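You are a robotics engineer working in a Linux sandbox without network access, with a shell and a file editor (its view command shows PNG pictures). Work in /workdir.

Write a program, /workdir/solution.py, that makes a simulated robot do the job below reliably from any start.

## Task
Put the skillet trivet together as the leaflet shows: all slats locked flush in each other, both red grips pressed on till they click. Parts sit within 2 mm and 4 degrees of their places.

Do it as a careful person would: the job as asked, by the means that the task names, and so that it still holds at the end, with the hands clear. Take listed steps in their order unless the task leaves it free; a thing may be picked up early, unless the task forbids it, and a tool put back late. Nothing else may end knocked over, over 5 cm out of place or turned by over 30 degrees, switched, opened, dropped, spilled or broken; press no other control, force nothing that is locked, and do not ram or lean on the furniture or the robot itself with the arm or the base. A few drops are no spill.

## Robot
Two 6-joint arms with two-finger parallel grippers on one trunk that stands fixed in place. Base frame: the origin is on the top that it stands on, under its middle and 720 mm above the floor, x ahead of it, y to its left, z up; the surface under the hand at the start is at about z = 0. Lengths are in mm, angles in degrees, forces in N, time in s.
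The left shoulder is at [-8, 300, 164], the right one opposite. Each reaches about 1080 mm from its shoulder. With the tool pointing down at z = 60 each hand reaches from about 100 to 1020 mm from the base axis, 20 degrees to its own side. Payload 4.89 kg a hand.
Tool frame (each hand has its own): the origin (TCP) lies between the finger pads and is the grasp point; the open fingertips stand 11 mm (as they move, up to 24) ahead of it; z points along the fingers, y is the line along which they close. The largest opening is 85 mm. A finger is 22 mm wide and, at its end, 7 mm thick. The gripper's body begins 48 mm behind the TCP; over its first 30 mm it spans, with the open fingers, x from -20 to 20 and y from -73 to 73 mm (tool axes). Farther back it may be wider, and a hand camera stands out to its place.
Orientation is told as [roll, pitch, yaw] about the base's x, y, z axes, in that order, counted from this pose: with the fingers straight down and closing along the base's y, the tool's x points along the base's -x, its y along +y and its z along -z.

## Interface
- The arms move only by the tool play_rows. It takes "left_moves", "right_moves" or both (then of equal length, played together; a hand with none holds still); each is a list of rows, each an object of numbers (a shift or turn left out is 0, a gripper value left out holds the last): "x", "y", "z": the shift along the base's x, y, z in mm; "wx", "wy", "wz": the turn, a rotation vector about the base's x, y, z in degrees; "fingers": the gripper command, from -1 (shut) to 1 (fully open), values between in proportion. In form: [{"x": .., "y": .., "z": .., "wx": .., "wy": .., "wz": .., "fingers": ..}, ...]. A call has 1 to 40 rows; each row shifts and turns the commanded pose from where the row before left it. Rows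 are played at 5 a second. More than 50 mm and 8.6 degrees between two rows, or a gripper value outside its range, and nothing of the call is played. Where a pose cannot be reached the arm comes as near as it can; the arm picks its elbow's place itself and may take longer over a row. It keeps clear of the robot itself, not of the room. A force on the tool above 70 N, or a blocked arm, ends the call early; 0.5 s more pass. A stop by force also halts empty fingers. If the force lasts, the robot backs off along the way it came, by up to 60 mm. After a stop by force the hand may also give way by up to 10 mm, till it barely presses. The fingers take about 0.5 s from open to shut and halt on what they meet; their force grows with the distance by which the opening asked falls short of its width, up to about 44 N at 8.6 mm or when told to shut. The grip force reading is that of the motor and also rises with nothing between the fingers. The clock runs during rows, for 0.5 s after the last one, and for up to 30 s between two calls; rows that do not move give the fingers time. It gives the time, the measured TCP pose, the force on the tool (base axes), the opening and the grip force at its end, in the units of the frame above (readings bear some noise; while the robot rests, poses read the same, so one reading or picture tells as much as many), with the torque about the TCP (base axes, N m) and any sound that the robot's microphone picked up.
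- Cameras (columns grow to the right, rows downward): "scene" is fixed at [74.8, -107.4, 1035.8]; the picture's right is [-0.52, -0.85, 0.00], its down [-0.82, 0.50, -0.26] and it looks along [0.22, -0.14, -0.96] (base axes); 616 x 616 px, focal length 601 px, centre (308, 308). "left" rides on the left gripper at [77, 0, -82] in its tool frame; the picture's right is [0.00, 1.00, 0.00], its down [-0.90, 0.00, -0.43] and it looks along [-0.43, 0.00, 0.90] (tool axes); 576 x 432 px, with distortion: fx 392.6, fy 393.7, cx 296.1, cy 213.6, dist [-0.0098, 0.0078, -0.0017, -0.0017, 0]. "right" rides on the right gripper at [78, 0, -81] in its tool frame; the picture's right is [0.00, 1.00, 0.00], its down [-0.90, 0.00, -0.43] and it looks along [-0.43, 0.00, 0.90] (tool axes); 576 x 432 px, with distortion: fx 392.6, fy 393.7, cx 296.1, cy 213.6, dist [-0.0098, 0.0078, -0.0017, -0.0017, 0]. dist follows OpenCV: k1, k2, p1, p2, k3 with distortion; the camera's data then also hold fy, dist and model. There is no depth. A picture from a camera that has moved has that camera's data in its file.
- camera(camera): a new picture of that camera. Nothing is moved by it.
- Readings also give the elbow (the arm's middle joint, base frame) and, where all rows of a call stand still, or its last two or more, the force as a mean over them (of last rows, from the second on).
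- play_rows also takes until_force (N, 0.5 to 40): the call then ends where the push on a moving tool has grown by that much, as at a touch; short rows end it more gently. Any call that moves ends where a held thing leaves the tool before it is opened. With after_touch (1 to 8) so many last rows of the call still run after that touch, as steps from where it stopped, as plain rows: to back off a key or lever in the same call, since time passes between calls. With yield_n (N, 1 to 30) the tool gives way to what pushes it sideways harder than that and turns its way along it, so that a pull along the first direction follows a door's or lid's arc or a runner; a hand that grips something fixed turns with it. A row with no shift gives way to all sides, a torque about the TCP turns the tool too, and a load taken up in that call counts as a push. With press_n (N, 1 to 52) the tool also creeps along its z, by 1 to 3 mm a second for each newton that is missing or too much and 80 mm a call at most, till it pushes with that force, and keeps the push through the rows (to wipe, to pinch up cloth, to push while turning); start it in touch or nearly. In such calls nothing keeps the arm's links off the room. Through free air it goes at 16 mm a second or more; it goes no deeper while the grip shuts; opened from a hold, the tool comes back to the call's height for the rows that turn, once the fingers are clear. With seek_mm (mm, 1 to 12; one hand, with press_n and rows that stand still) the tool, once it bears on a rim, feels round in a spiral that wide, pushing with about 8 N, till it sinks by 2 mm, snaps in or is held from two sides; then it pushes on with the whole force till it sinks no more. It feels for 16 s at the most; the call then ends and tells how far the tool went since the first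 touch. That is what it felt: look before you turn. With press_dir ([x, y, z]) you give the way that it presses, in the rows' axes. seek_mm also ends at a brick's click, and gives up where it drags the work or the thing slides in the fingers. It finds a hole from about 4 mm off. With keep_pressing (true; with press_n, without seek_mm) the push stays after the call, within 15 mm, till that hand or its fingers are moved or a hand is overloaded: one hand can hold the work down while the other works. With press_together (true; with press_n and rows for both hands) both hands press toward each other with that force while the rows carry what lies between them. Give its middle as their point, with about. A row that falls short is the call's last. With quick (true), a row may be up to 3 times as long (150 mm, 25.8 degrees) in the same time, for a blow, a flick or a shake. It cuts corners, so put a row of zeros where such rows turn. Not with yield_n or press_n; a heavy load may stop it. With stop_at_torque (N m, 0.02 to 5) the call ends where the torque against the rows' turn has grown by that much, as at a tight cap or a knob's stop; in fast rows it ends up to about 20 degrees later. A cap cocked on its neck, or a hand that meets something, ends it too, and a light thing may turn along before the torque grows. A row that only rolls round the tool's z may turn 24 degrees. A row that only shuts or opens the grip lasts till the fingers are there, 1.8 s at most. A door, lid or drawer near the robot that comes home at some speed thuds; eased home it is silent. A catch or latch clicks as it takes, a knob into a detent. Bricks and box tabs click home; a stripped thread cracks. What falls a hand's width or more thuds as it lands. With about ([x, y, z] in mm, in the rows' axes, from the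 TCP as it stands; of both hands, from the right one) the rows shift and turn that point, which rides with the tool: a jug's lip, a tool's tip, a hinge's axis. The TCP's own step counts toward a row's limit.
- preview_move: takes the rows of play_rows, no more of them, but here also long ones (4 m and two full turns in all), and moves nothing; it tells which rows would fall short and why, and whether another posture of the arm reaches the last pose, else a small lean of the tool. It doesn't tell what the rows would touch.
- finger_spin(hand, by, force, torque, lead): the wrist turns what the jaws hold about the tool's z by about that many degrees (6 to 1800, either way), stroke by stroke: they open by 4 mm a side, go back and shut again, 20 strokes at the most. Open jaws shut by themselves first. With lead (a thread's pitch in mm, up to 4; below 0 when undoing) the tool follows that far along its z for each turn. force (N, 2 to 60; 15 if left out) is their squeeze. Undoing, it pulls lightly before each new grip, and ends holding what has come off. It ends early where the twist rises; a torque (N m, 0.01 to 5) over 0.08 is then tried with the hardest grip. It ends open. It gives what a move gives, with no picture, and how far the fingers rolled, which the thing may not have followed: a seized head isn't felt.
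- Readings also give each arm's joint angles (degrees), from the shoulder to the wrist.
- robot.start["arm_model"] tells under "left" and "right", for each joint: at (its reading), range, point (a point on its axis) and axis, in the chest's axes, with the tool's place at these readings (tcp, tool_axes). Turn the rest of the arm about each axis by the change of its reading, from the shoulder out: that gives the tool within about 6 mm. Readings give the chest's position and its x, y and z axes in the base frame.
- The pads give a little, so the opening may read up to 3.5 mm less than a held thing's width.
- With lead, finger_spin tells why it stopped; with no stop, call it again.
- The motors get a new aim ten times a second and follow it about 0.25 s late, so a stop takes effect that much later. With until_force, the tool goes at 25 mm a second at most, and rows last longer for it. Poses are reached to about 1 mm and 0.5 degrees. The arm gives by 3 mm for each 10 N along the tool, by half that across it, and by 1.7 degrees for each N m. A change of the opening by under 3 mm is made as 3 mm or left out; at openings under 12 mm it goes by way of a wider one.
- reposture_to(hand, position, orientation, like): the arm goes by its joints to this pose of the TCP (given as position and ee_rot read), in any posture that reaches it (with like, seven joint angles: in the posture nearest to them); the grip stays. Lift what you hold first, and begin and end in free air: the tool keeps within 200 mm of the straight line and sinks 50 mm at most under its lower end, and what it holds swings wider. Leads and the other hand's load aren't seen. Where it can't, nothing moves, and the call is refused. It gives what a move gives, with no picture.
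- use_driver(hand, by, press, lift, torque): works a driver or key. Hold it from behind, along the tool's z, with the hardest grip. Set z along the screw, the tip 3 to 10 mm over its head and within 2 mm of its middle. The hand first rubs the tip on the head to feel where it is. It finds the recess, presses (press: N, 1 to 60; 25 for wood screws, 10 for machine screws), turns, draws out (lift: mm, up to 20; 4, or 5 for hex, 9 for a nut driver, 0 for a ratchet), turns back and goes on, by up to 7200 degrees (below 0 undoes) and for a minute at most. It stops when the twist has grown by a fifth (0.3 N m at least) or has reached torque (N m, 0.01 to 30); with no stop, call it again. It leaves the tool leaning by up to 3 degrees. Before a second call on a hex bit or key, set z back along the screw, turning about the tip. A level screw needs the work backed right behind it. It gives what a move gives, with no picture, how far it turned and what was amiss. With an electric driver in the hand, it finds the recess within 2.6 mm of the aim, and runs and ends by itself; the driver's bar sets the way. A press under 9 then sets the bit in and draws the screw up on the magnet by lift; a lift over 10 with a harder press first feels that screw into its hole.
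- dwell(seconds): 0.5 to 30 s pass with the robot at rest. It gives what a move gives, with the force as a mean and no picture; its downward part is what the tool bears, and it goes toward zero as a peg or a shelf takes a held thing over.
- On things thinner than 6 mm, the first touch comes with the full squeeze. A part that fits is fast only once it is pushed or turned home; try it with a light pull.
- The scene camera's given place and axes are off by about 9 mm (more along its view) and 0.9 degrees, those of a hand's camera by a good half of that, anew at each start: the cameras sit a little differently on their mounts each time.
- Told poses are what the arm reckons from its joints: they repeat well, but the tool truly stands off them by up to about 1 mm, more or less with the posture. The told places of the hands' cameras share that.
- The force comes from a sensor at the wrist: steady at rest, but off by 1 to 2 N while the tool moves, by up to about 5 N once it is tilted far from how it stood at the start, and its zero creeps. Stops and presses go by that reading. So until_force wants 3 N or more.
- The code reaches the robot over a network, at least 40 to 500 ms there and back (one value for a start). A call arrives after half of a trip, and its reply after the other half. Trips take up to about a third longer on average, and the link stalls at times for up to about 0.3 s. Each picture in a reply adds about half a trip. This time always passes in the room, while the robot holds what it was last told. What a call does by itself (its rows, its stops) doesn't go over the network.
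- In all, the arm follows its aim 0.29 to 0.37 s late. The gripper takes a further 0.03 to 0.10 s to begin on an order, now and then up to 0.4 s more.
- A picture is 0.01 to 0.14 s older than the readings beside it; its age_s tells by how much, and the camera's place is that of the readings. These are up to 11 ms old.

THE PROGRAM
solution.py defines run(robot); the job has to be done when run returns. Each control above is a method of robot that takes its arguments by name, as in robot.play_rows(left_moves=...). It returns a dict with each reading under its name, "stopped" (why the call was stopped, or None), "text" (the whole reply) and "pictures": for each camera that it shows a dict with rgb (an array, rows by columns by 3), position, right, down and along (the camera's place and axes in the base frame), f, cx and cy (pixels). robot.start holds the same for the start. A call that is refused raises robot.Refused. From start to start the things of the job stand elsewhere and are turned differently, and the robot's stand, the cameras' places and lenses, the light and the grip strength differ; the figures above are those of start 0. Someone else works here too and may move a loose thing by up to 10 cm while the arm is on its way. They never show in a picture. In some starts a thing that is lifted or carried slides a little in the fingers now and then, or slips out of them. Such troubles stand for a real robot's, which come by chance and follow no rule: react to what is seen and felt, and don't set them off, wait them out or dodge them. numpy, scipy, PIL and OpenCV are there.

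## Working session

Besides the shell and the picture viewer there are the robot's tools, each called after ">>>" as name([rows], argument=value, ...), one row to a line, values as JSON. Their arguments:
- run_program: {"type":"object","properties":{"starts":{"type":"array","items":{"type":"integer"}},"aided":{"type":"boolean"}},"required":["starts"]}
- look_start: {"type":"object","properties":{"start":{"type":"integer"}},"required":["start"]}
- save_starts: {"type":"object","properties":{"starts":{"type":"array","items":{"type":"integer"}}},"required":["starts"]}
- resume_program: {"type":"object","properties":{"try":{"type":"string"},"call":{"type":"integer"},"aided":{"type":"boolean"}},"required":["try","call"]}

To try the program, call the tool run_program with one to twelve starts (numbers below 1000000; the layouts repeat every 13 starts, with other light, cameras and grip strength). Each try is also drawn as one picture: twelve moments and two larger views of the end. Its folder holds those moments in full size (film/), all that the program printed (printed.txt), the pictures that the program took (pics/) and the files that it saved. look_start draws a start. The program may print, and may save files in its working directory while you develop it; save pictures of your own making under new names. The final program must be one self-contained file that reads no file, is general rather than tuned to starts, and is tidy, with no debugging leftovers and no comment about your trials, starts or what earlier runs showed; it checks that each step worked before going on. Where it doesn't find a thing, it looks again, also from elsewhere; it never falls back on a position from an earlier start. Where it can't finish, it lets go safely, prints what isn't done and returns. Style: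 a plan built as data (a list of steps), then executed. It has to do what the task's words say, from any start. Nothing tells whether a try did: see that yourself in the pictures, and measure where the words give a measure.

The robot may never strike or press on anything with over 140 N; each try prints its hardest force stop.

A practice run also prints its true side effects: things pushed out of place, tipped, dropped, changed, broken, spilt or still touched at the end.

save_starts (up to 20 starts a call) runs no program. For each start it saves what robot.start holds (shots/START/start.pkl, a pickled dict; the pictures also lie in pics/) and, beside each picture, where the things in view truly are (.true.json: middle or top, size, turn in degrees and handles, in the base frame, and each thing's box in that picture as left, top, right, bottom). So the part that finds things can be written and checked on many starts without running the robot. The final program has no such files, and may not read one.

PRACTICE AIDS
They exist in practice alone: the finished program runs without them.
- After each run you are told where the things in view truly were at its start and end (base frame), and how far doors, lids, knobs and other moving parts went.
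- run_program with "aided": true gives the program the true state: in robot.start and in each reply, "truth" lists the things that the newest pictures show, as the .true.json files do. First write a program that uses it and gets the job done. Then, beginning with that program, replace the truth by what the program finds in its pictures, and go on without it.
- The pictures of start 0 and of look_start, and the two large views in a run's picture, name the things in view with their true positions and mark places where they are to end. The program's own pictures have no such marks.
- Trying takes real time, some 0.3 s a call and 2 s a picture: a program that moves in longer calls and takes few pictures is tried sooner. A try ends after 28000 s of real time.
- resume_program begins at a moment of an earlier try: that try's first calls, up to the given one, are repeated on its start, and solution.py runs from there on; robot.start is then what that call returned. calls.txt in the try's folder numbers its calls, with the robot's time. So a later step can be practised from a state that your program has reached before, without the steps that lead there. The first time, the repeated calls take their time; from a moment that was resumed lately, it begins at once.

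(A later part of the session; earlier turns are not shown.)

```bash
cd /workdir; cat dev/src/10_head.py dev/src/20_poses.py dev/src/30_shapes.py dev/src/40_body.py
```

```text
"""Puts the skillet trivet together with the two arms, guided by the hand cameras.

Lengths are in mm and forces in N; poses are 4 x 4 matrices in the base frame.
"""
from collections import deque
from dataclasses import dataclass, field, replace
from functools import lru_cache
from itertools import chain, islice, product

import cv2
import numpy as np
from scipy import ndimage
from scipy.sparse.csgraph import dijkstra
from scipy.spatial import ConvexHull
from scipy.spatial.distance import cdist
from scipy.spatial.transform import Rotation

# ---------------------------------------------------------------- the kit and the plan

PITCH = 34.0            # from one notch to the next
NOTCH = 12.4            # width of a notch
CHAMFER = 0.6           # how far under its top a slat's eased cross edges seem to lie
PLATE_RADIUS = 130.0
PLATE_TOP = 8.0
TAB_END = 158.0         # from the plate's middle to the end of a tab
TAB_SIDE = 49.0
PEG_LINE = 143.0        # from the plate's middle to a pair of pegs
PEG_SIDE = 25.0
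GRIP_ROUNDING = 4.0


@dataclass(frozen=True)
class Kind:
    name: str
    colour: str
    size: tuple


LONG_PALE = Kind("long pale slat", "pale", (212.0, 12.0, 22.0))
SHORT_PALE = Kind("short pale slat", "pale", (148.0, 12.0, 22.0))
LONG_DARK = Kind("long dark slat", "dark", (212.0, 12.0, 22.0))
SHORT_DARK = Kind("short dark slat", "dark", (148.0, 12.0, 22.0))
GRIP = Kind("red grip", "red", (80.0, 22.0, 20.0))
PLATE = Kind("plate", "grey", (2 * TAB_END, 2 * PLATE_RADIUS, PLATE_TOP))
SEAT = Kind("seat for the end of a pale slat", "grey", (16.0, 20.0, 10.0))
PEG = Kind("peg", "grey", (7.0, 7.0, 11.0))
PART_KINDS = (LONG_PALE, SHORT_PALE, LONG_DARK, SHORT_DARK, GRIP)


@dataclass(frozen=True)
class Slot:
    """A part's place on the plate, whose x runs from tab to tab."""
    kind: Kind
    x: float
    y: float
    yaw: float


INNER = [k * PITCH for k in (-1.5, -0.5, 0.5, 1.5)]
OUTER = [k * PITCH for k in (-2.5, 2.5)]
SLOTS = ([Slot(LONG_PALE, 0, y, 0) for y in INNER] + [Slot(SHORT_PALE, 0, y, 0) for y in OUTER]
         + [Slot(LONG_DARK, x, 0, 90) for x in INNER] + [Slot(SHORT_DARK, x, 0, 90) for x in OUTER]
         + [Slot(GRIP, x, 0, 90) for x in (-PEG_LINE, PEG_LINE)])
# ---------------------------------------------------------------- poses

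UP = np.array([0.0, 0.0, 1.0])
FINGERS_DOWN = np.diag([-1.0, 1.0, -1.0, 1.0])


def shift(x=0.0, y=0.0, z=0.0):
    pose = np.eye(4)
    pose[:3, 3] = x, y, z
    return pose


def turn(axes, degrees):
    pose = np.eye(4)
    pose[:3, :3] = Rotation.from_euler(axes, degrees, degrees=True).as_matrix()
    return pose


def level_pose(x, y, z, yaw):
    return shift(x, y, z) @ turn("z", yaw)


def tool_poses(positions, angles):
    """Tool poses (n, 4, 4) for positions and [roll, pitch, yaw] as the robot tells them."""
    poses = np.tile(np.eye(4), (len(positions), 1, 1))
    poses[:, :3, :3], poses[:, :3, 3] = Rotation.from_euler("xyz", angles, degrees=True).as_matrix(), positions
    return poses @ FINGERS_DOWN


def tool_angles(poses):
    return Rotation.from_matrix((poses @ FINGERS_DOWN)[..., :3, :3]).as_euler("xyz", degrees=True)


def twist_pose(twist):
    """The pose for a shift (mm) and a rotation vector (degrees)."""
    pose = shift(*twist[:3])
    pose[:3, :3] = Rotation.from_rotvec(twist[3:], degrees=True).as_matrix()
    return pose


def pose_twist(pose):
    return np.r_[pose[:3, 3], Rotation.from_matrix(pose[:3, :3]).as_rotvec(degrees=True)]


def inverse(pose):
    return np.linalg.inv(pose)


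def place(pose, points):
    return points @ pose[:3, :3].T + pose[:3, 3]


def place_each(poses, points):
    """The points (m, 3) in each of the poses (n, 4, 4)."""
    return points @ poses[:, :3, :3].transpose(0, 2, 1) + poses[:, None, :3, 3]


def heading(pose):
    return np.degrees(np.arctan2(pose[1, 0], pose[0, 0]))


def wrapped(degrees, period=360.0):
    return (degrees + period / 2) % period - period / 2


def norm(vectors):
    return np.linalg.norm(vectors, axis=-1)


def unit(vectors):
    return vectors / (norm(vectors)[..., None] + 1e-9)


def dot(a, b):
    return (a * b).sum(-1)


def box_corners(low, high):
    return np.array(list(product(*zip(low, high))), float)


def box_distance(beyond):
    """Signed distance from a box, given how far a point lies beyond its faces along each axis."""
    return norm(np.maximum(beyond, 0)) + np.minimum(beyond.max(-1), 0)


def slot_pose(slot):
    """Where a seated part's middle lies, counted from the plate's middle."""
    return level_pose(slot.x, slot.y, (PLATE_TOP + slot.kind.size[2]) / 2, slot.yaw)
# ---------------------------------------------------------------- what the things look like

UPRIGHT, ON_SIDE, UPSIDE_DOWN = 0, 90, 180      # a part's roll about its length
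WARM, RIM, RED, TOOTH, CONTRAST = range(5)      # the picture channel that falls at an edge; the last may also rise


def half_size(kind, roll):
    length, width, height = kind.size
    return np.array([length, height, width] if roll == ON_SIDE else kind.size) / 2


@dataclass
class Edges:
    """Points on a thing's outline, each with its tangent and the way out of the thing."""
    points: np.ndarray
    tangents: np.ndarray
    outward: np.ndarray
    channel: np.ndarray
    weight: np.ndarray      # share of one independent reading
    end: np.ndarray         # -1 or 1 on the thing's two ends, else 0
    slack: np.ndarray       # mm by which shadows may blur the edge

    @staticmethod
    def along(points, outward, channel, readings, end=0, slack=0.0):
        count = len(points)
        outward = np.broadcast_to(np.asarray(outward, float), (count, 3))
        return Edges(points, unit(np.gradient(points, axis=0)), outward, np.full(count, channel),
                     np.full(count, readings / count), np.full(count, end), np.full(count, slack))

    @staticmethod
    def line(start, stop, outward, *rest):
        count = max(4, int(norm(np.subtract(stop, start)) / 3.5))
        return Edges.along(np.linspace(start, stop, count), outward, *rest)

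    @staticmethod
    def joined(pieces):
        return Edges(*(np.concatenate(column) for column in zip(*(vars(p).values() for p in pieces))))

    def only(self, keep):
        return Edges(*(column[keep] for column in vars(self).values()))

    def moved(self, pose):
        axes = pose[:3, :3].T
        return replace(self, points=place(pose, self.points), tangents=self.tangents @ axes, outward=self.outward @ axes)


def teeth(kind):
    """From where to where each tooth of a slat runs."""
    half = kind.size[0] / 2
    notches = [x for x in sorted(INNER + OUTER) if abs(x) < half]
    return list(zip([-half] + [x + NOTCH / 2 for x in notches], [x - NOTCH / 2 for x in notches] + [half]))


def notches_up(kind, roll):
    return (kind.colour, roll) in (("pale", UPRIGHT), ("dark", UPSIDE_DOWN))


@lru_cache(None)
def slat_edges(kind, roll, facing=0):
    """The edges of the faces that a slat turns upward, and the foot of the end (-1 or 1) that faces the camera."""
    half, side, top = half_size(kind, roll)
    lines = [((facing * half, -3, CHAMFER - top), (facing * half, 3, CHAMFER - top), (facing, 0, 0), WARM, 1, facing, 0.5)
             ] if facing else []
    if roll == ON_SIDE:
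        comb = -1 if kind.colour == "pale" else 1
        lines.append(((3 - half, -comb * side, top), (half - 3, -comb * side, top), (0, -comb, 0), WARM, 3))
        for a, b in teeth(kind):
            lines.append(((a + 3, comb * side, top), (b - 3, comb * side, top), (0, comb, 0), WARM, 0.5))
            for x, way in ((a, -1), (b, 1)):
                if abs(x) == half:
                    lines.append(((x, 3 - side, top), (x, side - 3, top), (way, 0, 0), WARM, 1, way))
                else:
                    lines.append(((x, comb * 3, top), (x, comb * 8, top), (way, 0, 0), WARM, 0.2))
            if b < half:
                lines.append(((b + 3, 0, top), (b + NOTCH - 3, 0, top), (0, comb, 0), WARM, 0.2))
    else:
        for a, b in teeth(kind) if notches_up(kind, roll) else [(-half, half)]:
            for way in (-1, 1):
                lines.append(((a + 3, way * side, top), (b - 3, way * side, top), (0, way, 0), WARM,
                              3 * (b - a) / (2 * half)))
            for x, way in ((a, -1), (b, 1)):
                reading = (WARM, 1, way, 0.3) if abs(x) == half else (TOOTH, 0.1)
                lines.append(((x, -3, top - CHAMFER), (x, 3, top - CHAMFER), (way, 0, 0), *reading))
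    return Edges.joined([Edges.line(*line) for line in lines])


def grip_edges(roll, eye):
    """The outline of the rounded grip as it is seen from eye, in the grip's own axes."""
    core = half_size(GRIP, roll) - GRIP_ROUNDING
    pieces = []
    for axis, first, second in ((0, 1, 2), (1, 0, 2), (2, 0, 1)):
        for a, b in product((-1, 1), repeat=2):
            middle = np.zeros(3)
            middle[[first, second]] = a * core[first], b * core[second]
            sight = eye - middle
            if (a * sight[first] > 0) == (b * sight[second] > 0):
                continue
            tangent = np.eye(3)[axis]
            outward = unit(np.cross(tangent, sight))
            outward *= np.sign(outward @ middle)
            middle += GRIP_ROUNDING * outward
            reach = tangent * (core[axis] - 1)
            readings, end = (2.5, 0) if axis == 0 else (1.0 if axis == 1 else 0.2, a)
            slack = (0.6 if axis == 0 else 0.0) if axis != 2 and middle[2] > 0 else 3.0
            pieces.append(Edges.line(middle - reach, middle + reach, outward, RED, readings, end, slack))
    return Edges.joined(pieces)


@lru_cache(None)
def rim_edges():
    """The upper rim of the plate: two arcs and two slightly tapered tabs."""
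    top, end = PLATE_TOP / 2 - 0.4, TAB_END - 0.5
    angles = np.radians(np.arange(25, 156, 1.5))
    radial = np.c_[np.cos(angles), np.sin(angles), 0 * angles]
    pieces = []
    for way in (-1, 1):
        pieces.append(Edges.along(way * PLATE_RADIUS * radial + top * UP, way * radial, RIM, 8))
        pieces.append(Edges.line((way * end, -34, top), (way * end, 34, top), (way, 0, 0), RIM, 2.5, way))
        for side in (-1, 1):
            pieces.append(Edges.line((way * 126, side * 48.2, top), (way * 147, side * 45.2, top),
                                     (way * 0.14, side, 0), RIM, 1, way))
    return Edges.joined(pieces)


def plate_outline(margin=0.0):
    """The plate's disc and its bar of tabs as two convex polygons."""
    angles = np.radians(np.arange(0, 360, 10))
    disc = (PLATE_RADIUS + margin) * np.c_[np.cos(angles), np.sin(angles), 0 * angles]
    bar = np.array([TAB_END + margin, TAB_SIDE + margin, PLATE_TOP / 2])
    return disc, box_corners(-bar, bar)


@dataclass(eq=False)
class Thing:
    """A part or the plate; its pose has x along its length and z up."""
    kind: Kind
    pose: np.ndarray
    roll: int = UPRIGHT
    filled: list = field(default_factory=list)      # the plate's slots that hold a part

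    @property
    def half(self):
        return half_size(self.kind, self.roll)

    @property
    def middle(self):
        return self.pose[:3, 3]

    def at(self, pose):
        return Thing(self.kind, pose, self.roll, self.filled)

    def seated(self, slot):
        return Thing(slot.kind, self.pose @ slot_pose(slot))

    def blocks(self):
        """The boxes that may hide something or be in the way."""
        return [self.seated(slot) for slot in self.filled] if self.kind == PLATE else [self]

    def solids(self):
        """All of the thing that a finger may meet."""
        if self.kind != PLATE:
            return [self]
        studs = [Slot(SEAT, way * (slot.kind.size[0] / 2 - 4), slot.y, 0)
                 for slot in SLOTS if slot.kind.colour == "pale" for way in (-1, 1)]
        studs += [Slot(PEG, x * PEG_LINE, y * PEG_SIDE, 0) for x, y in product((-1, 1), repeat=2)]
        return [self] + [self.seated(slot) for slot in studs + self.filled]

    def corners(self, margin=0.0):
        return place(self.pose, box_corners(-self.half - margin, self.half + margin))

    def top(self):
        """Points spread over the thing's upper face, well inside its outline."""
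        if self.kind == PLATE:
            return place(self.pose, np.concatenate([share * plate_outline()[0] for share in (0.55, 0.9)]))
        along = np.linspace(4 - self.half[0], self.half[0] - 4, 21)
        return place(self.pose, np.c_[along, 0 * along, 0 * along + self.half[2]])

    def overlaps(self, other):
        return np.mean(self.distance(other.top()) < 3) > 0.25

    def distance(self, points):
        """Signed distance of points from a part's box, or from the plate's disc and tabs."""
        own = np.abs(place(inverse(self.pose), points))
        if self.kind != PLATE:
            return box_distance(own - self.half)
        disc = np.stack([norm(own[..., :2]) - PLATE_RADIUS, own[..., 2] - self.half[2]], -1)
        return np.minimum(box_distance(disc), box_distance(own - (TAB_END, TAB_SIDE, self.half[2])))

    def hides(self, eye, points):
        """Which of the points lie behind the thing's box, seen from eye."""
        into = inverse(self.pose)
        start, ray = place(into, points), place(into, eye) - place(into, points)
        ray = np.where(np.abs(ray) < 1e-6, 1e-6, ray)
        a, b = (-self.half - start) / ray, (self.half - start) / ray
        return np.maximum(np.minimum(a, b).max(-1), 0) < np.minimum(np.maximum(a, b).min(-1), 1)

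    def edges(self, eye):
        """The edges that a camera at eye can measure, in the base frame."""
        own_eye = place(inverse(self.pose), eye)
        if self.kind == GRIP:
            return grip_edges(self.roll, own_eye).moved(self.pose)
        if self.kind != PLATE:
            facing = int(np.sign(own_eye[0])) if abs(own_eye[0]) > self.half[0] + 0.08 * own_eye[2] else 0
            edges = slat_edges(self.kind, self.roll, facing).moved(self.pose)
            among_pale = self.kind.colour == "dark" and self.middle[2] > self.half[2] + PLATE_TOP / 2
            return replace(edges, channel=np.full_like(edges.channel, CONTRAST)) if among_pale else edges
        rim = rim_edges()
        wall_shows = dot(unit(own_eye - rim.points), rim.outward) > 0
        rim = replace(rim, points=rim.points - np.outer(wall_shows, PLATE_TOP * UP), slack=1.5 * wall_shows)
        slats = [slat_edges(slot.kind, UPRIGHT).moved(slot_pose(slot))
                 for slot in self.filled if slot.kind.colour == "pale"]
        return Edges.joined([rim] + slats).moved(self.pose)
# ---------------------------------------------------------------- the robot's own shape

UPPER_ARM, FOREARM, WRIST_OFFSET, WRIST_LINK, TOOL_LENGTH = 425.0, 392.0, 134.0, 100.0, 242.0
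JOINT_LOW = np.array([-165.0, -90.0, 14.0, -62.0, 20.0, -170.0])
JOINT_HIGH = np.array([165.0, 108.0, 157.0, 268.0, 160.0, 170.0])
FULLY_OPEN = 85.0
BASE_LINKS = ("foot", "column")
TRUNK_LINKS = ("column", "shoulder", "upper")
WRIST_LINKS = ("wrist 1", "wrist 2", "wrist 3")
OUTER_LINKS = ("elbow", "forearm") + WRIST_LINKS
MOVING_LINKS = ("shoulder", "upper") + OUTER_LINKS


def finger_reach(gap):
    """How far the fingertips stand ahead of the TCP."""
    return np.sqrt(57.5 ** 2 - (gap / 2 - 5.6) ** 2) - 33.3


def finger_boxes(gap):
    """Corners of the boxes that hold the fingers and their links, in the tool frame."""
    tip, inner = finger_reach(gap), gap / 2
    pad = box_corners((-11, inner, tip - 40), (11, inner + 8, tip))
    joint = box_corners((-10, inner + 2, tip - 56), (10, inner + 14, tip - 42))
    back = np.r_[joint, box_corners((-8, inner + 6, tip - 14), (8, inner + 13, tip - 12))]
    links = np.r_[joint, box_corners((-10, inner + 14, tip - 58), (10, inner + 32, tip - 45)),
                  box_corners((-16, 0, -90), (16, 64, -76))]
    return [box * (1, way, 1) for box in (pad, back, links) for way in (-1, 1)]


@lru_cache(64)
def hand_spheres(gap):
    """Rows of (x, y, z, radius) in the tool frame that fill the fingers, the gripper and its camera."""
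    tip, inner = finger_reach(gap), gap / 2
    finger = [(x, inner + 3.6, tip - z, 3.6) for x in (-7.5, 7.5) for z in (3.6, 14)]
    finger += [(0, inner + 7, tip - 26, 11), (0, inner + 17, tip - 47, 18), (0, 50, -76, 21), (0, 24, -70, 26)]
    body = [(0, 0, -105, 42), (0, 0, -145, 42), (80, 0, -95, 32), (50, 0, -125, 30)]
    return np.array([(x, way * y, z, r) for x, y, z, r in finger for way in (-1, 1)] + body)


def segment_distance(points, start, stop):
    """Distances of points (n, m, 3) from one segment (n, 3) for each n."""
    along = (stop - start)[:, None]
    offset = points - start[:, None]
    return norm(offset - np.clip(dot(offset, along) / dot(along, along), 0, 1)[..., None] * along)


class Linkage:
    """The joint angles and the links of one arm for a batch of tool poses."""

    def __init__(self, shoulder, tools):
        mirror = np.array([1.0, -np.sign(shoulder[1]), 1.0])
        shoulder = shoulder * mirror
        across, ahead = tools[:, :3, 0] * mirror, tools[:, :3, 2] * mirror
        wrist = tools[:, :3, 3] * mirror - TOOL_LENGTH * ahead
        reach = wrist - shoulder
        radius = norm(reach[:, :2])
        swing = np.arctan2(reach[:, 1], reach[:, 0]) - np.arcsin(WRIST_OFFSET / np.maximum(radius, WRIST_OFFSET))
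        out = np.c_[np.cos(swing), np.sin(swing), 0 * swing]
        side = np.cross(UP, out)
        link = unit(np.cross(ahead, side))
        r, z = dot(reach - WRIST_LINK * link, out), (reach - WRIST_LINK * link)[:, 2]
        cosine = np.clip((r * r + z * z - UPPER_ARM ** 2 - FOREARM ** 2) / (2 * UPPER_ARM * FOREARM), -1, 1)
        bend = np.arccos(cosine)
        lean = np.arctan2(r, z) - np.arctan2(FOREARM * np.sin(bend), UPPER_ARM + FOREARM * cosine)
        pitch = np.degrees(lean + bend - np.arctan2(dot(link, out), link[:, 2])) + 90
        spin = np.arctan2(dot(across, np.cross(link, ahead)), -dot(across, link))
        self.angles = np.c_[wrapped(np.degrees(swing)), np.degrees(lean), np.degrees(bend), wrapped(pitch - 103) + 103,
                            np.degrees(np.arccos(np.clip(dot(ahead, side), -1, 1))), np.degrees(spin)]
        self.slack = np.minimum(np.minimum(self.angles - JOINT_LOW, JOINT_HIGH - self.angles).min(1),
                                radius - WRIST_OFFSET - 25)

        axis = np.broadcast_to(shoulder, wrist.shape)
        upper = out * np.sin(lean)[:, None] + UP * np.cos(lean)[:, None]
        root, elbow = axis + 138 * side, axis + 7 * side + UPPER_ARM * upper
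        middle = wrist - WRIST_LINK * link
        first = middle - 127 * side
        capsules = {"foot": (axis - 164 * UP, axis - 120 * UP, 76), "column": (axis - 100 * UP, axis + 20 * UP, 60),
                    "shoulder": (root - 100 * side, root + 20 * side, 60), "upper": (root, root + 400 * upper, 52),
                    "elbow": (elbow - 10 * side, elbow + 140 * side, 60), "forearm": (elbow, first, 42),
                    "wrist 1": (first - 20 * side, first + 120 * side, 42),
                    "wrist 2": (middle - 10 * link, middle + 110 * link, 42),
                    "wrist 3": (wrist - 20 * ahead, wrist + 60 * ahead, 42)}
        self.capsules = {name: (a * mirror, b * mirror, r) for name, (a, b, r) in capsules.items()}

    def spheres(self, names=None):
        """Centres (n, m, 3) and radii (m) that fill the named links."""
        centres, radii = [], []
        for name in names or self.capsules:
            start, stop, radius = self.capsules[name]
            count = 2 + int(norm(stop[0] - start[0]) / 60)
            centres.append(np.linspace(start, stop, count, axis=1))
            radii += [radius] * count
        return np.concatenate(centres, 1), np.array(radii, float)

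    def clearance(self, centres, radii, names=None):
        """The least gap between spheres (n, m, 3) and the named links."""
        return np.min([(segment_distance(centres, start, stop) - radii - radius).min(1)
                       for start, stop, radius in map(self.capsules.get, names or self.capsules)], axis=0)
```

```bash
cd /workdir; cat dev/src/50_view.py dev/src/60_fit.py dev/src/65_find.py
```

```text
# ---------------------------------------------------------------- pictures

def camera_pose(picture):
    pose = shift(*picture["position"])
    left, _, right = np.linalg.svd(np.c_[picture["right"], picture["down"], picture["along"]])
    pose[:3, :3] = left @ right
    return pose


def sample(image, pixels, outside=0.0):
    """The image's values at sub-pixel places (..., 2)."""
    values = ndimage.map_coordinates(image, [pixels[..., 1].ravel(), pixels[..., 0].ravel()], order=1, cval=outside)
    return values.reshape(pixels.shape[:-1])


class Shot:
    """What a hand's camera was pointed at: the picture, its told pose, and the robot's shape just then."""

    def __init__(self, arm, other, picture, tool=None):
        self.hand, self.picture = arm.hand, picture
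        self.tool = arm.tool if tool is None else tool
        self.told = self.tool @ arm.mount
        between = box_corners((-16, -arm.gap, -90), (11, arm.gap, finger_reach(arm.gap))) * (1, 0.5, 1)
        self.boxes = [place(self.tool, box) for box in finger_boxes(arm.gap) + [between] * (arm.load is not None)]
        centres, radii = arm.links(self.tool).spheres(("foot", "column", "shoulder", "upper", "elbow", "forearm"))
        self.centres, self.radii = map(np.concatenate, zip((centres[0], radii), other.spheres()))


class View:
    """A shot through a corrected camera, with the channels in which the things stand out."""

    def __init__(self, shot, correction, margin):
        picture = shot.picture
        self.hand, self.told, self.tool = shot.hand, shot.told, shot.tool
        self.focal = np.array([picture["f"], picture.get("fy", picture["f"])])
        self.centre = np.array([picture["cx"], picture["cy"]])
        self.distortion = picture.get("dist", np.zeros(5))
        self.pose = self.told @ twist_pose(correction)
        self.eye = self.pose[:3, 3]
        self.rgb = np.asarray(picture["rgb"])
        self.mask_robot(shot.boxes, shot.centres, shot.radii, margin)

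    def depth(self, points):
        return (points - self.eye) @ self.pose[:3, 2]

    def project(self, points):
        own = (points - self.eye) @ self.pose[:3, :3]
        flat = np.clip(own[..., :2] / np.maximum(own[..., 2:], 1e-3), -4, 4)
        x, y = flat[..., 0], flat[..., 1]
        k1, k2, p1, p2, k3 = self.distortion
        r2 = np.minimum(x * x + y * y, 2.0)
        radial = 1 + r2 * (k1 + r2 * (k2 + r2 * k3))
        bent = np.stack([x * radial + 2 * p1 * x * y + p2 * (r2 + 2 * x * x),
                         y * radial + 2 * p2 * x * y + p1 * (r2 + 2 * y * y)], -1)
        return bent * self.focal + self.centre

    def paint(self, mask, corners, value):
        """Fills the outline of a convex body in mask."""
        if self.depth(corners).min() > 5:
            cv2.fillConvexPoly(mask, cv2.convexHull(self.project(corners).round().astype(np.int32)), value)

    def mask_robot(self, boxes, centres, radii, margin):
        """Leaves out the pixels that show the given boxes and spheres of the robot, and margin px more."""
        self.clear = np.ones(self.rgb.shape[:2], np.float32)
        for box in boxes:
            self.paint(self.clear, box, 0)
        around = np.radians(np.arange(0, 360, 30))[:, None, None]
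        sight = centres - self.eye
        first = unit(np.cross(sight, self.pose[:3, 0]))
        rings = centres + 1.1 * radii[:, None] * (np.cos(around) * first + np.sin(around) * np.cross(unit(sight), first))
        ahead = (self.depth(rings).min(0) > 5) & (norm(sight) > 1.5 * radii)
        for outline in self.project(rings[:, ahead]).round().astype(np.int32).transpose(1, 0, 2):
            cv2.fillConvexPoly(self.clear, outline.copy(), 0)
        self.clear = cv2.erode(self.clear, np.ones((2 * margin + 1, 2 * margin + 1), np.uint8))

    def develop(self, table_tint):
        """Works out the colour channels against the table's own blue, as it is seen here or was seen before."""
        self.table_tint = table_tint
        rgb = self.rgb.astype(np.float32)
        logs = np.log(cv2.GaussianBlur(rgb, (0, 0), 1.3) + 6)
        blue, green = logs[..., 2] - logs[..., 0], logs[..., 1] - logs[..., 0]
        lit = (self.clear > 0) & (logs[..., 1] > np.log(45))
        bluest = np.percentile(blue[lit], 90) if lit.any() else 0.0
        if self.table_tint is None or bluest > self.table_tint[0] - 0.12:
            table = lit & (np.abs(blue - bluest + 0.04) < 0.08)
            self.table_tint = (np.median(blue[table]), np.median(green[table])) if table.any() else (0.35, 0.2)
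        self.warmth = self.table_tint[0] - blue
        self.yellow = green - self.table_tint[1] + 0.55 * self.warmth
        self.light = logs[..., 1]
        self.yellow = np.where(self.light > np.log(238), np.maximum(self.yellow, 0.1), self.yellow)     # overexposed
        self.table = ((self.warmth < 0.2) & (self.light > np.log(30)) & (self.yellow < 0.15)
                      & (self.clear > 0)).astype(np.float32)
        r, g, b = np.moveaxis(cv2.GaussianBlur(rgb, (0, 0), 0.7), -1, 0)
        warm = r - b * np.exp(-self.table_tint[0])
        self.channels = [warm, -b, r - g * np.exp(0.35 - self.table_tint[1]), b, warm]

    def shows(self, points):
        return sample(self.clear, self.project(points)) > 0.99

    def from_above(self, images, height, step=2.0, radius=430.0):
        """The images as a map of the level plane at height, and the place of the map's first cell."""
        lean = self.pose[:2, 2] / max(-self.pose[2, 2], 0.5)
        radius = min(radius, 1.1 * (self.eye[2] - height) + 60)
        origin = self.eye[:2] + 0.8 * lean * (self.eye[2] - height) - radius
        cells = np.arange(0, 2 * radius, step)
        points = np.stack(np.meshgrid(origin[0] + cells, origin[1] + cells, [height], indexing="ij"), -1)[:, :, 0]
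        pixels = self.project(points).astype(np.float32)
        return [cv2.remap(image, pixels, None, cv2.INTER_LINEAR) for image in images], origin
# ---------------------------------------------------------------- fitting a thing's edges to a picture

PROFILE_STEP = 0.5      # px
FAINTEST_EDGE = 0.05    # relative fall of a channel for each px
IN_PLANE = [0, 1, 5]


class Probe:
    """A thing's edges that a view shows, and how their pixels move with the thing's pose."""

    def __init__(self, view, thing, others):
        edges = thing.edges(view.eye)
        self.whole = edges
        keep = view.shows(edges.points + 1.5 * edges.outward) & view.shows(edges.points - 1.5 * edges.outward)
        for other in others:
            keep &= ~other.hides(view.eye, edges.points + 1.5 * edges.outward)
        if thing.kind == PLATE:
            for block in thing.blocks():
                outside = edges.points + 1.5 * edges.outward
                keep &= ~block.hides(view.eye, outside) | (block.distance(edges.points) < 0.1)
        self.view, self.edges = view, edges.only(keep)
        points = self.edges.points
        self.pixels = view.project(points)
        slopes = np.stack([view.project(points + 0.1 * axis) - self.pixels for axis in np.eye(3)], -1) / 0.1
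        tangents = unit(dot(slopes, self.edges.tangents[:, None]))
        normals = np.c_[tangents[:, 1], -tangents[:, 0]]
        self.normals = normals * np.sign(dot(normals, dot(slopes, self.edges.outward[:, None])))[:, None]
        gain = np.einsum("ni,nij->nj", self.normals, slopes) @ thing.pose[:3, :3]
        self.scale = norm(gain)
        self.slack = self.edges.slack * self.scale
        self.jacobian = np.c_[gain, np.radians(np.cross(place(inverse(thing.pose), points), gain))]

    def profiles(self, width):
        """Offsets in px along each edge's normal, and how steeply the picture falls there."""
        steps = int(width / PROFILE_STEP) + 8
        offsets = np.arange(-steps, steps + 1) * PROFILE_STEP
        pixels = self.pixels[:, None] + offsets[:, None] * self.normals[:, None]
        values = np.zeros(pixels.shape[:2], np.float32)
        for channel in np.unique(self.edges.channel):
            rows = self.edges.channel == channel
            values[rows] = sample(self.view.channels[channel], pixels[rows])
        fall = -ndimage.gaussian_filter1d(values, 1.6, axis=1, order=1) / PROFILE_STEP
        fall = np.where(self.edges.channel[:, None] == CONTRAST, np.abs(fall), fall)
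        fall *= ndimage.minimum_filter1d(sample(self.view.clear, pixels), 9, axis=1) > 0.99
        level = ndimage.maximum_filter1d(np.abs(values), 13, axis=1) + 15
        return offsets, fall, level * np.where(self.edges.channel == TOOTH, 0.4, 1.0)[:, None]

    def residuals(self, window):
        """How many px outside its expected place each edge is found, and whether it is found."""
        window = window + 0.6 * self.slack
        offsets, fall, level = self.profiles(2.5 * window.max())
        peak = (fall[:, 1:-1] >= fall[:, :-2]) & (fall[:, 1:-1] > fall[:, 2:])
        peak &= fall[:, 1:-1] > FAINTEST_EDGE * level[:, 1:-1]
        appeal = peak * fall[:, 1:-1] * np.exp(-0.5 * (offsets[1:-1] / window[:, None]) ** 2)
        rows, best = np.arange(len(fall)), appeal.argmax(1) + 1
        before, at, after = (fall[rows, best + k] for k in (-1, 0, 1))
        found = offsets[best] + PROFILE_STEP * 0.5 * (before - after) / np.minimum(before - 2 * at + after, -1e-6)
        return found, (appeal.max(1) > 0) & (np.abs(found) < 2.5 * window)


@dataclass
class Fit:
    """A thing where a picture shows it, and how well the picture bears that out."""
    thing: Thing
    in_view: float = 0.0        # share of its edges that the picture could show
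    support: float = 0.0        # share of these that are there
    ends_found: int = 0
    ends_missing: int = 0
    evidence: float = 0.0       # edges that are there, less those that aren't
    rows: np.ndarray = None     # whitened equations: rows @ twist = misfit
    misfit: np.ndarray = None

    @property
    def good(self):
        enough = 0.05 if self.thing.kind == PLATE else 0.15
        return self.support > 0.6 and self.in_view > enough and self.ends_found >= self.ends_missing


def search(view, thing, reach, others):
    """Moves the thing within reach (along, across, up, yaw) to where its edges match best, coarse to fine."""
    reach = np.array(reach, float)
    for _ in range(3):
        probe = Probe(view, thing, others)
        if len(probe.pixels) < 8:
            break
        sight = place(inverse(thing.pose), view.eye) - place(inverse(thing.pose), probe.edges.points).mean(0)
        moves = np.eye(6)[[0, 1, 2, 5]]
        moves[2, :2] = sight[:2] / max(sight[2], 0.5 * norm(sight))
        jacobian = probe.jacobian @ moves.T
        sweep = np.abs(jacobian).max(0) * reach
        counts = np.clip(np.rint(sweep), [1, 1, 0, 1], [7, 7, 2, 5]).astype(int)
        coarseness = (sweep / np.maximum(counts, 1)).max()
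        offsets, fall, level = probe.profiles(sweep.sum())
        strength = np.clip(fall / level - 0.02, 0, 0.16)
        strength = ndimage.maximum_filter1d(strength, 1 + 2 * int(0.8 * coarseness), axis=1)
        strength = ndimage.gaussian_filter1d(strength, 0.5 + 0.5 * coarseness, axis=1)
        grid = np.stack(np.meshgrid(*(np.arange(-n, n + 1) / max(n, 1) for n in counts)), -1).reshape(-1, 4)
        columns = np.rint(((grid * reach) @ jacobian.T - offsets[0]) / PROFILE_STEP).astype(int)
        score = strength[np.arange(len(strength)), columns] @ (np.sqrt(probe.edges.weight) / (1 + probe.edges.slack))
        best = grid[np.argmax(score * (1 - 0.01 * dot(grid, grid)))]
        thing = thing.at(thing.pose @ twist_pose(best * reach @ moves))
        reach *= np.minimum(1.3 / np.maximum(counts, 1), 1)
        if coarseness < 1.5:
            break
    return thing


def fit(view, thing, spread, others=(), reach=None):
    """Fits the thing to the view; spread is the standard error of its given pose, as a twist."""
    spread = np.array(spread, float)
    given = thing.pose
    others = [block for other in others for block in other.blocks()]
    thing = search(view, thing, 2.5 * spread[[0, 1, 2, 5]] if reach is None else reach, others)
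    for window in (2.5, 2.0, 1.5, 1.5):
        probe = Probe(view, thing, others)
        if len(probe.pixels) < 8:
            return Fit(thing)
        offsets, found = probe.residuals(window)
        noise = 0.35 + 0.08 * probe.scale + probe.slack
        weight = np.sqrt(found * probe.edges.weight / (1 + (offsets / (0.5 * window + noise)) ** 4)) / noise
        rows, misfit = probe.jacobian * weight[:, None], offsets * weight
        covariance = np.linalg.inv(rows.T @ rows + np.diag(spread ** -2))
        step = covariance @ (rows.T @ misfit + pose_twist(inverse(thing.pose) @ given) / spread ** 2)
        thing = thing.at(thing.pose @ twist_pose(step))
    there = found & (np.abs(offsets - probe.jacobian @ step) < 1.2 + 0.4 * probe.scale + 1.5 * probe.slack)
    weight, end = probe.edges.weight, probe.edges.end
    shown = [way for way in (-1, 1) if weight[end == way].sum() > 0.4 * probe.whole.weight[probe.whole.end == way].sum()]
    ends_found = sum(np.average(there[end == way], weights=weight[end == way]) > 0.35 for way in shown)
    support, rim = np.average(there, weights=np.sqrt(weight)), probe.edges.channel == RIM
    if weight[rim].sum() > 1.5:
        support = min(support, there[rim].mean() + 0.15)
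    basis, triangle = np.linalg.qr(rows)
    return Fit(thing, len(weight) / len(probe.whole.weight), support, ends_found, len(shown) - ends_found,
               np.sqrt(weight) @ (there - 0.6), triangle, basis.T @ misfit - triangle @ step)
# ---------------------------------------------------------------- finding things in a picture

MAP_STEP = 2.0      # mm for each cell of a picture's map
OVERHEAD = 0.3      # seen more from the side than this, a toppled slat looks like an upright one


@dataclass
class Streak:
    """A thin, warm-coloured stretch in a picture: perhaps a part, or some of one."""
    start: np.ndarray
    stop: np.ndarray

    @property
    def length(self):
        return norm(self.stop - self.start)

    def points(self, across=0.0):
        aside = np.cross(UP, unit(self.stop - self.start))
        return np.linspace(self.start, self.stop, 12) + across * aside

    def guessed_whole(self, view):
        """Points along all that the streak may be, where the view cuts it off."""
        way, spare = unit(self.stop - self.start), np.clip(LONG_PALE.size[0] - self.length, 15, 120)
        return np.linspace(*(end + out * (15 if view.shows((end + 12 * out)[None])[0] else spare)
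                             for end, out in ((self.start, -way), (self.stop, way))), 12)


def sideways(view, line):
    """How far to the side of a level line of points the camera stands, as the sine of its angle."""
    return unit(view.eye - line.mean(0)) @ unit(np.cross(UP, line[-1] - line[0]))


def colour_at(view, points):
    """The colour class of the part that these points lie on, or None."""
    pixels = view.project(points[view.shows(points)])
    if len(pixels) < 2 or np.median(sample(view.warmth, pixels)) < 0.3:
        return None
    yellow = np.median(sample(view.yellow, pixels))
    return "red" if yellow < -0.13 else "dark" if yellow < 0.068 else "pale"


def colour_of(view, thing):
    along = np.linspace(-25, 25, 7) if thing.kind == GRIP else np.mean(teeth(thing.kind), axis=1)
    return colour_at(view, place(thing.pose, np.c_[along, 0 * along, 0 * along + thing.half[2]]))


def looks_right(view, thing):
    """Whether the thing's top has its colour, and is toothed just where it should be."""
    if colour_of(view, thing) != thing.kind.colour:
        return False
    if thing.kind == GRIP or thing.roll == ON_SIDE:
        return True
    along = np.arange(6 - thing.half[0], thing.half[0] - 6)
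    top = place(thing.pose, np.c_[along, 0 * along, 0 * along + thing.half[2]])
    shade = np.log(sample(view.channels[TOOTH], view.project(top)) + 6)
    ripple = (shade - ndimage.gaussian_filter1d(shade, 10, mode="nearest")) * np.exp(2j * np.pi * along / PITCH)
    ripple = abs(ripple[view.shows(top)].mean())
    return ripple > 0.012 if notches_up(thing.kind, thing.roll) else ripple < 0.025


def shows_holes(view, grip):
    """Whether the grip turns its two holes up."""
    around = np.radians(np.arange(0, 360, 45))
    ring = np.c_[np.cos(around), np.sin(around), 0 * around]
    holes = [[place(grip.pose, (way * PEG_SIDE, 0, grip.half[2]) + radius * ring) for radius in (1.5, 6.5)]
             for way in (-1, 1)]
    shades = [np.median(sample(view.channels[RED], view.project(hole)), axis=1)
              for hole in np.array(holes) if view.shows(hole).all()]
    return bool(shades) and all(inner < 0.75 * outer for inner, outer in shades)


def longest_run(points):
    """The best straight, unbroken band among points (n, 2): its two ends, and the points that are left."""
    angles = np.radians(np.arange(0, 180, 1.5))
    offsets = (points - points.mean(0)) @ np.array([-np.sin(angles), np.cos(angles)])
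    bins = np.rint((offsets - offsets.min()) / MAP_STEP).astype(int)
    counts = np.array([np.bincount(column, minlength=bins.max() + 1) for column in bins.T], float)
    counts = ndimage.gaussian_filter1d(counts, 3.0, axis=1, mode="constant")
    angle, offset = np.unravel_index(counts.argmax(), counts.shape)
    aside = np.abs(bins[:, angle] - offset) * MAP_STEP
    along = points @ [np.cos(angles[angle]), np.sin(angles[angle])]
    order = np.sort(along[aside < 9])
    run = max(np.split(order, np.flatnonzero(np.diff(order) > 15) + 1), key=len)
    taken = (aside < 17) & (along >= run[0] - 3) & (along <= run[-1] + 3)
    middle = points[taken].mean(0)
    way = np.linalg.svd(points[taken] - middle, full_matrices=False)[2][0]
    extent = (points[taken] - middle) @ way
    return middle + way * extent.min(), middle + way * extent.max(), points[~taken]


def find_streaks(view, height, known):
    """The streaks at about that height which the known things don't account for."""
    free = view.clear.copy()
    for thing in known:
        for block in thing.blocks():
            view.paint(free, block.corners(2.0), 0)
    free *= view.channels[WARM] > 18
    (warmth, free), origin = view.from_above([view.warmth * view.clear, free], height, MAP_STEP)
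    thin = cv2.morphologyEx(warmth, cv2.MORPH_TOPHAT, cv2.getStructuringElement(cv2.MORPH_ELLIPSE, (23, 23)))
    mask = ndimage.binary_opening((thin > 0.2) & (warmth > 0.35) & (free > 0.5), np.ones((3, 3)))
    labels, count = ndimage.label(mask)
    streaks = []
    for label in range(1, count + 1):
        points = origin + MAP_STEP * np.argwhere(labels == label)
        for _ in range(6):
            if len(points) < 40:
                break
            start, stop, points = longest_run(points)
            streaks.append(Streak(np.r_[start, height], np.r_[stop, height]))
    return [streak for streak in streaks if streak.length > 28]


def on_table(view, streak):
    """Whether the table shows beside the streak."""
    beside = [np.max([sample(view.table, view.project(streak.points(way * across))) for across in (12, 18, 24, 32)],
                     axis=0).mean() for way in (-1, 1)]
    return max(beside) > 0.5


def identify(view, streak, others, spread):
    """The best fit of a part that lies flat along the streak, or None. One end may be hidden if it is long."""
    way = unit(streak.stop - streak.start)
    shown = view.shows(np.array([streak.start - 7 * way, streak.stop + 7 * way]))
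    if shown.sum() < (1 if streak.length > SHORT_PALE.size[0] + 28 else 2):
        return None
    yaw = np.degrees(np.arctan2(way[1], way[0]))
    fits = []
    toppled = [(ON_SIDE, 0), (ON_SIDE, 180), (UPSIDE_DOWN, 0)] if abs(sideways(view, streak.points())) < OVERHEAD else []
    for roll, flip in [(UPRIGHT, 0)] + toppled:
        for kind in PART_KINDS:
            excess = streak.length - kind.size[0]
            if not (-22 if shown.all() else -40) < excess < (40 if shown.all() else 15) or (kind == GRIP and roll):
                continue
            half = half_size(kind, roll)
            middle = (streak.start + streak.stop) / 2 + (int(shown[1]) - int(shown[0])) * excess / 2 * way
            middle += (view.eye - middle) * (2 * half[2] - middle[2]) / (view.eye[2] - middle[2])
            thing = Thing(kind, level_pose(*middle[:2], half[2], yaw + flip), roll)
            if (colour_of(view, thing) == "red") != (kind == GRIP):
                continue
            result = fit(view, thing, np.r_[8, 8, spread, 4], others,
                         reach=(8 + abs(excess) / 2, 12, 2.5 * spread[0], 300 / kind.size[0] + 1))
            if (result.good and result.in_view > 0.6 and result.ends_found >= shown.sum() and not result.ends_missing
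                    and result.support > (0.8 if roll else 0.7) and looks_right(view, result.thing)):
                fits.append(result)
    return max(fits, key=lambda result: result.evidence, default=None)


def find_plate(view, plate, others, spread):
    """Looks for the plate's round rim anywhere in the view, then for its tabs."""
    (table, clear), origin = view.from_above([view.table, view.clear], PLATE_TOP, MAP_STEP)
    slope = np.stack(np.gradient(cv2.GaussianBlur(table, (0, 0), 2.5)), -1)
    border = (table > 0.5) & ~ndimage.binary_erosion(table > 0.5) & ndimage.binary_erosion(clear > 0.5, iterations=5)
    radius = PLATE_RADIUS / MAP_STEP
    pad = int(radius) + 1
    centres = np.rint(np.argwhere(border) - radius * unit(slope[border])).astype(int) + pad
    votes = np.zeros(np.add(table.shape, 2 * pad), np.float32)
    np.add.at(votes, tuple(centres.T), 1)
    votes = cv2.GaussianBlur(votes, (0, 0), 2.5)
    middle = origin + MAP_STEP * (np.array(np.unravel_index(votes.argmax(), votes.shape)) - pad)

    angles = np.radians(np.arange(360))
    ring = np.stack([np.c_[middle + r * np.c_[np.cos(angles), np.sin(angles)], 0 * angles + PLATE_TOP]
                     for r in (140, 146, 152)])
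    covered = (view.shows(ring) * (1 - 2 * sample(view.table, view.project(ring)))).mean(0)
    tabs = ndimage.uniform_filter1d(covered, 37, mode="wrap").reshape(2, 180).sum(0)
    yaw = heading(plate.pose) + wrapped(tabs.argmax() - heading(plate.pose), 180)
    result = fit(view, plate.at(level_pose(*middle, PLATE_TOP / 2, yaw)), np.r_[6, 6, spread, 5], others,
                 reach=(8, 8, 2.5 * spread[0], 7))
    dark = np.median(sample(view.table, view.project(result.thing.top()))) < 0.5
    whole = result.in_view > 0.35 and result.ends_found and not result.ends_missing
    return result if result.good and whole and dark else None
```

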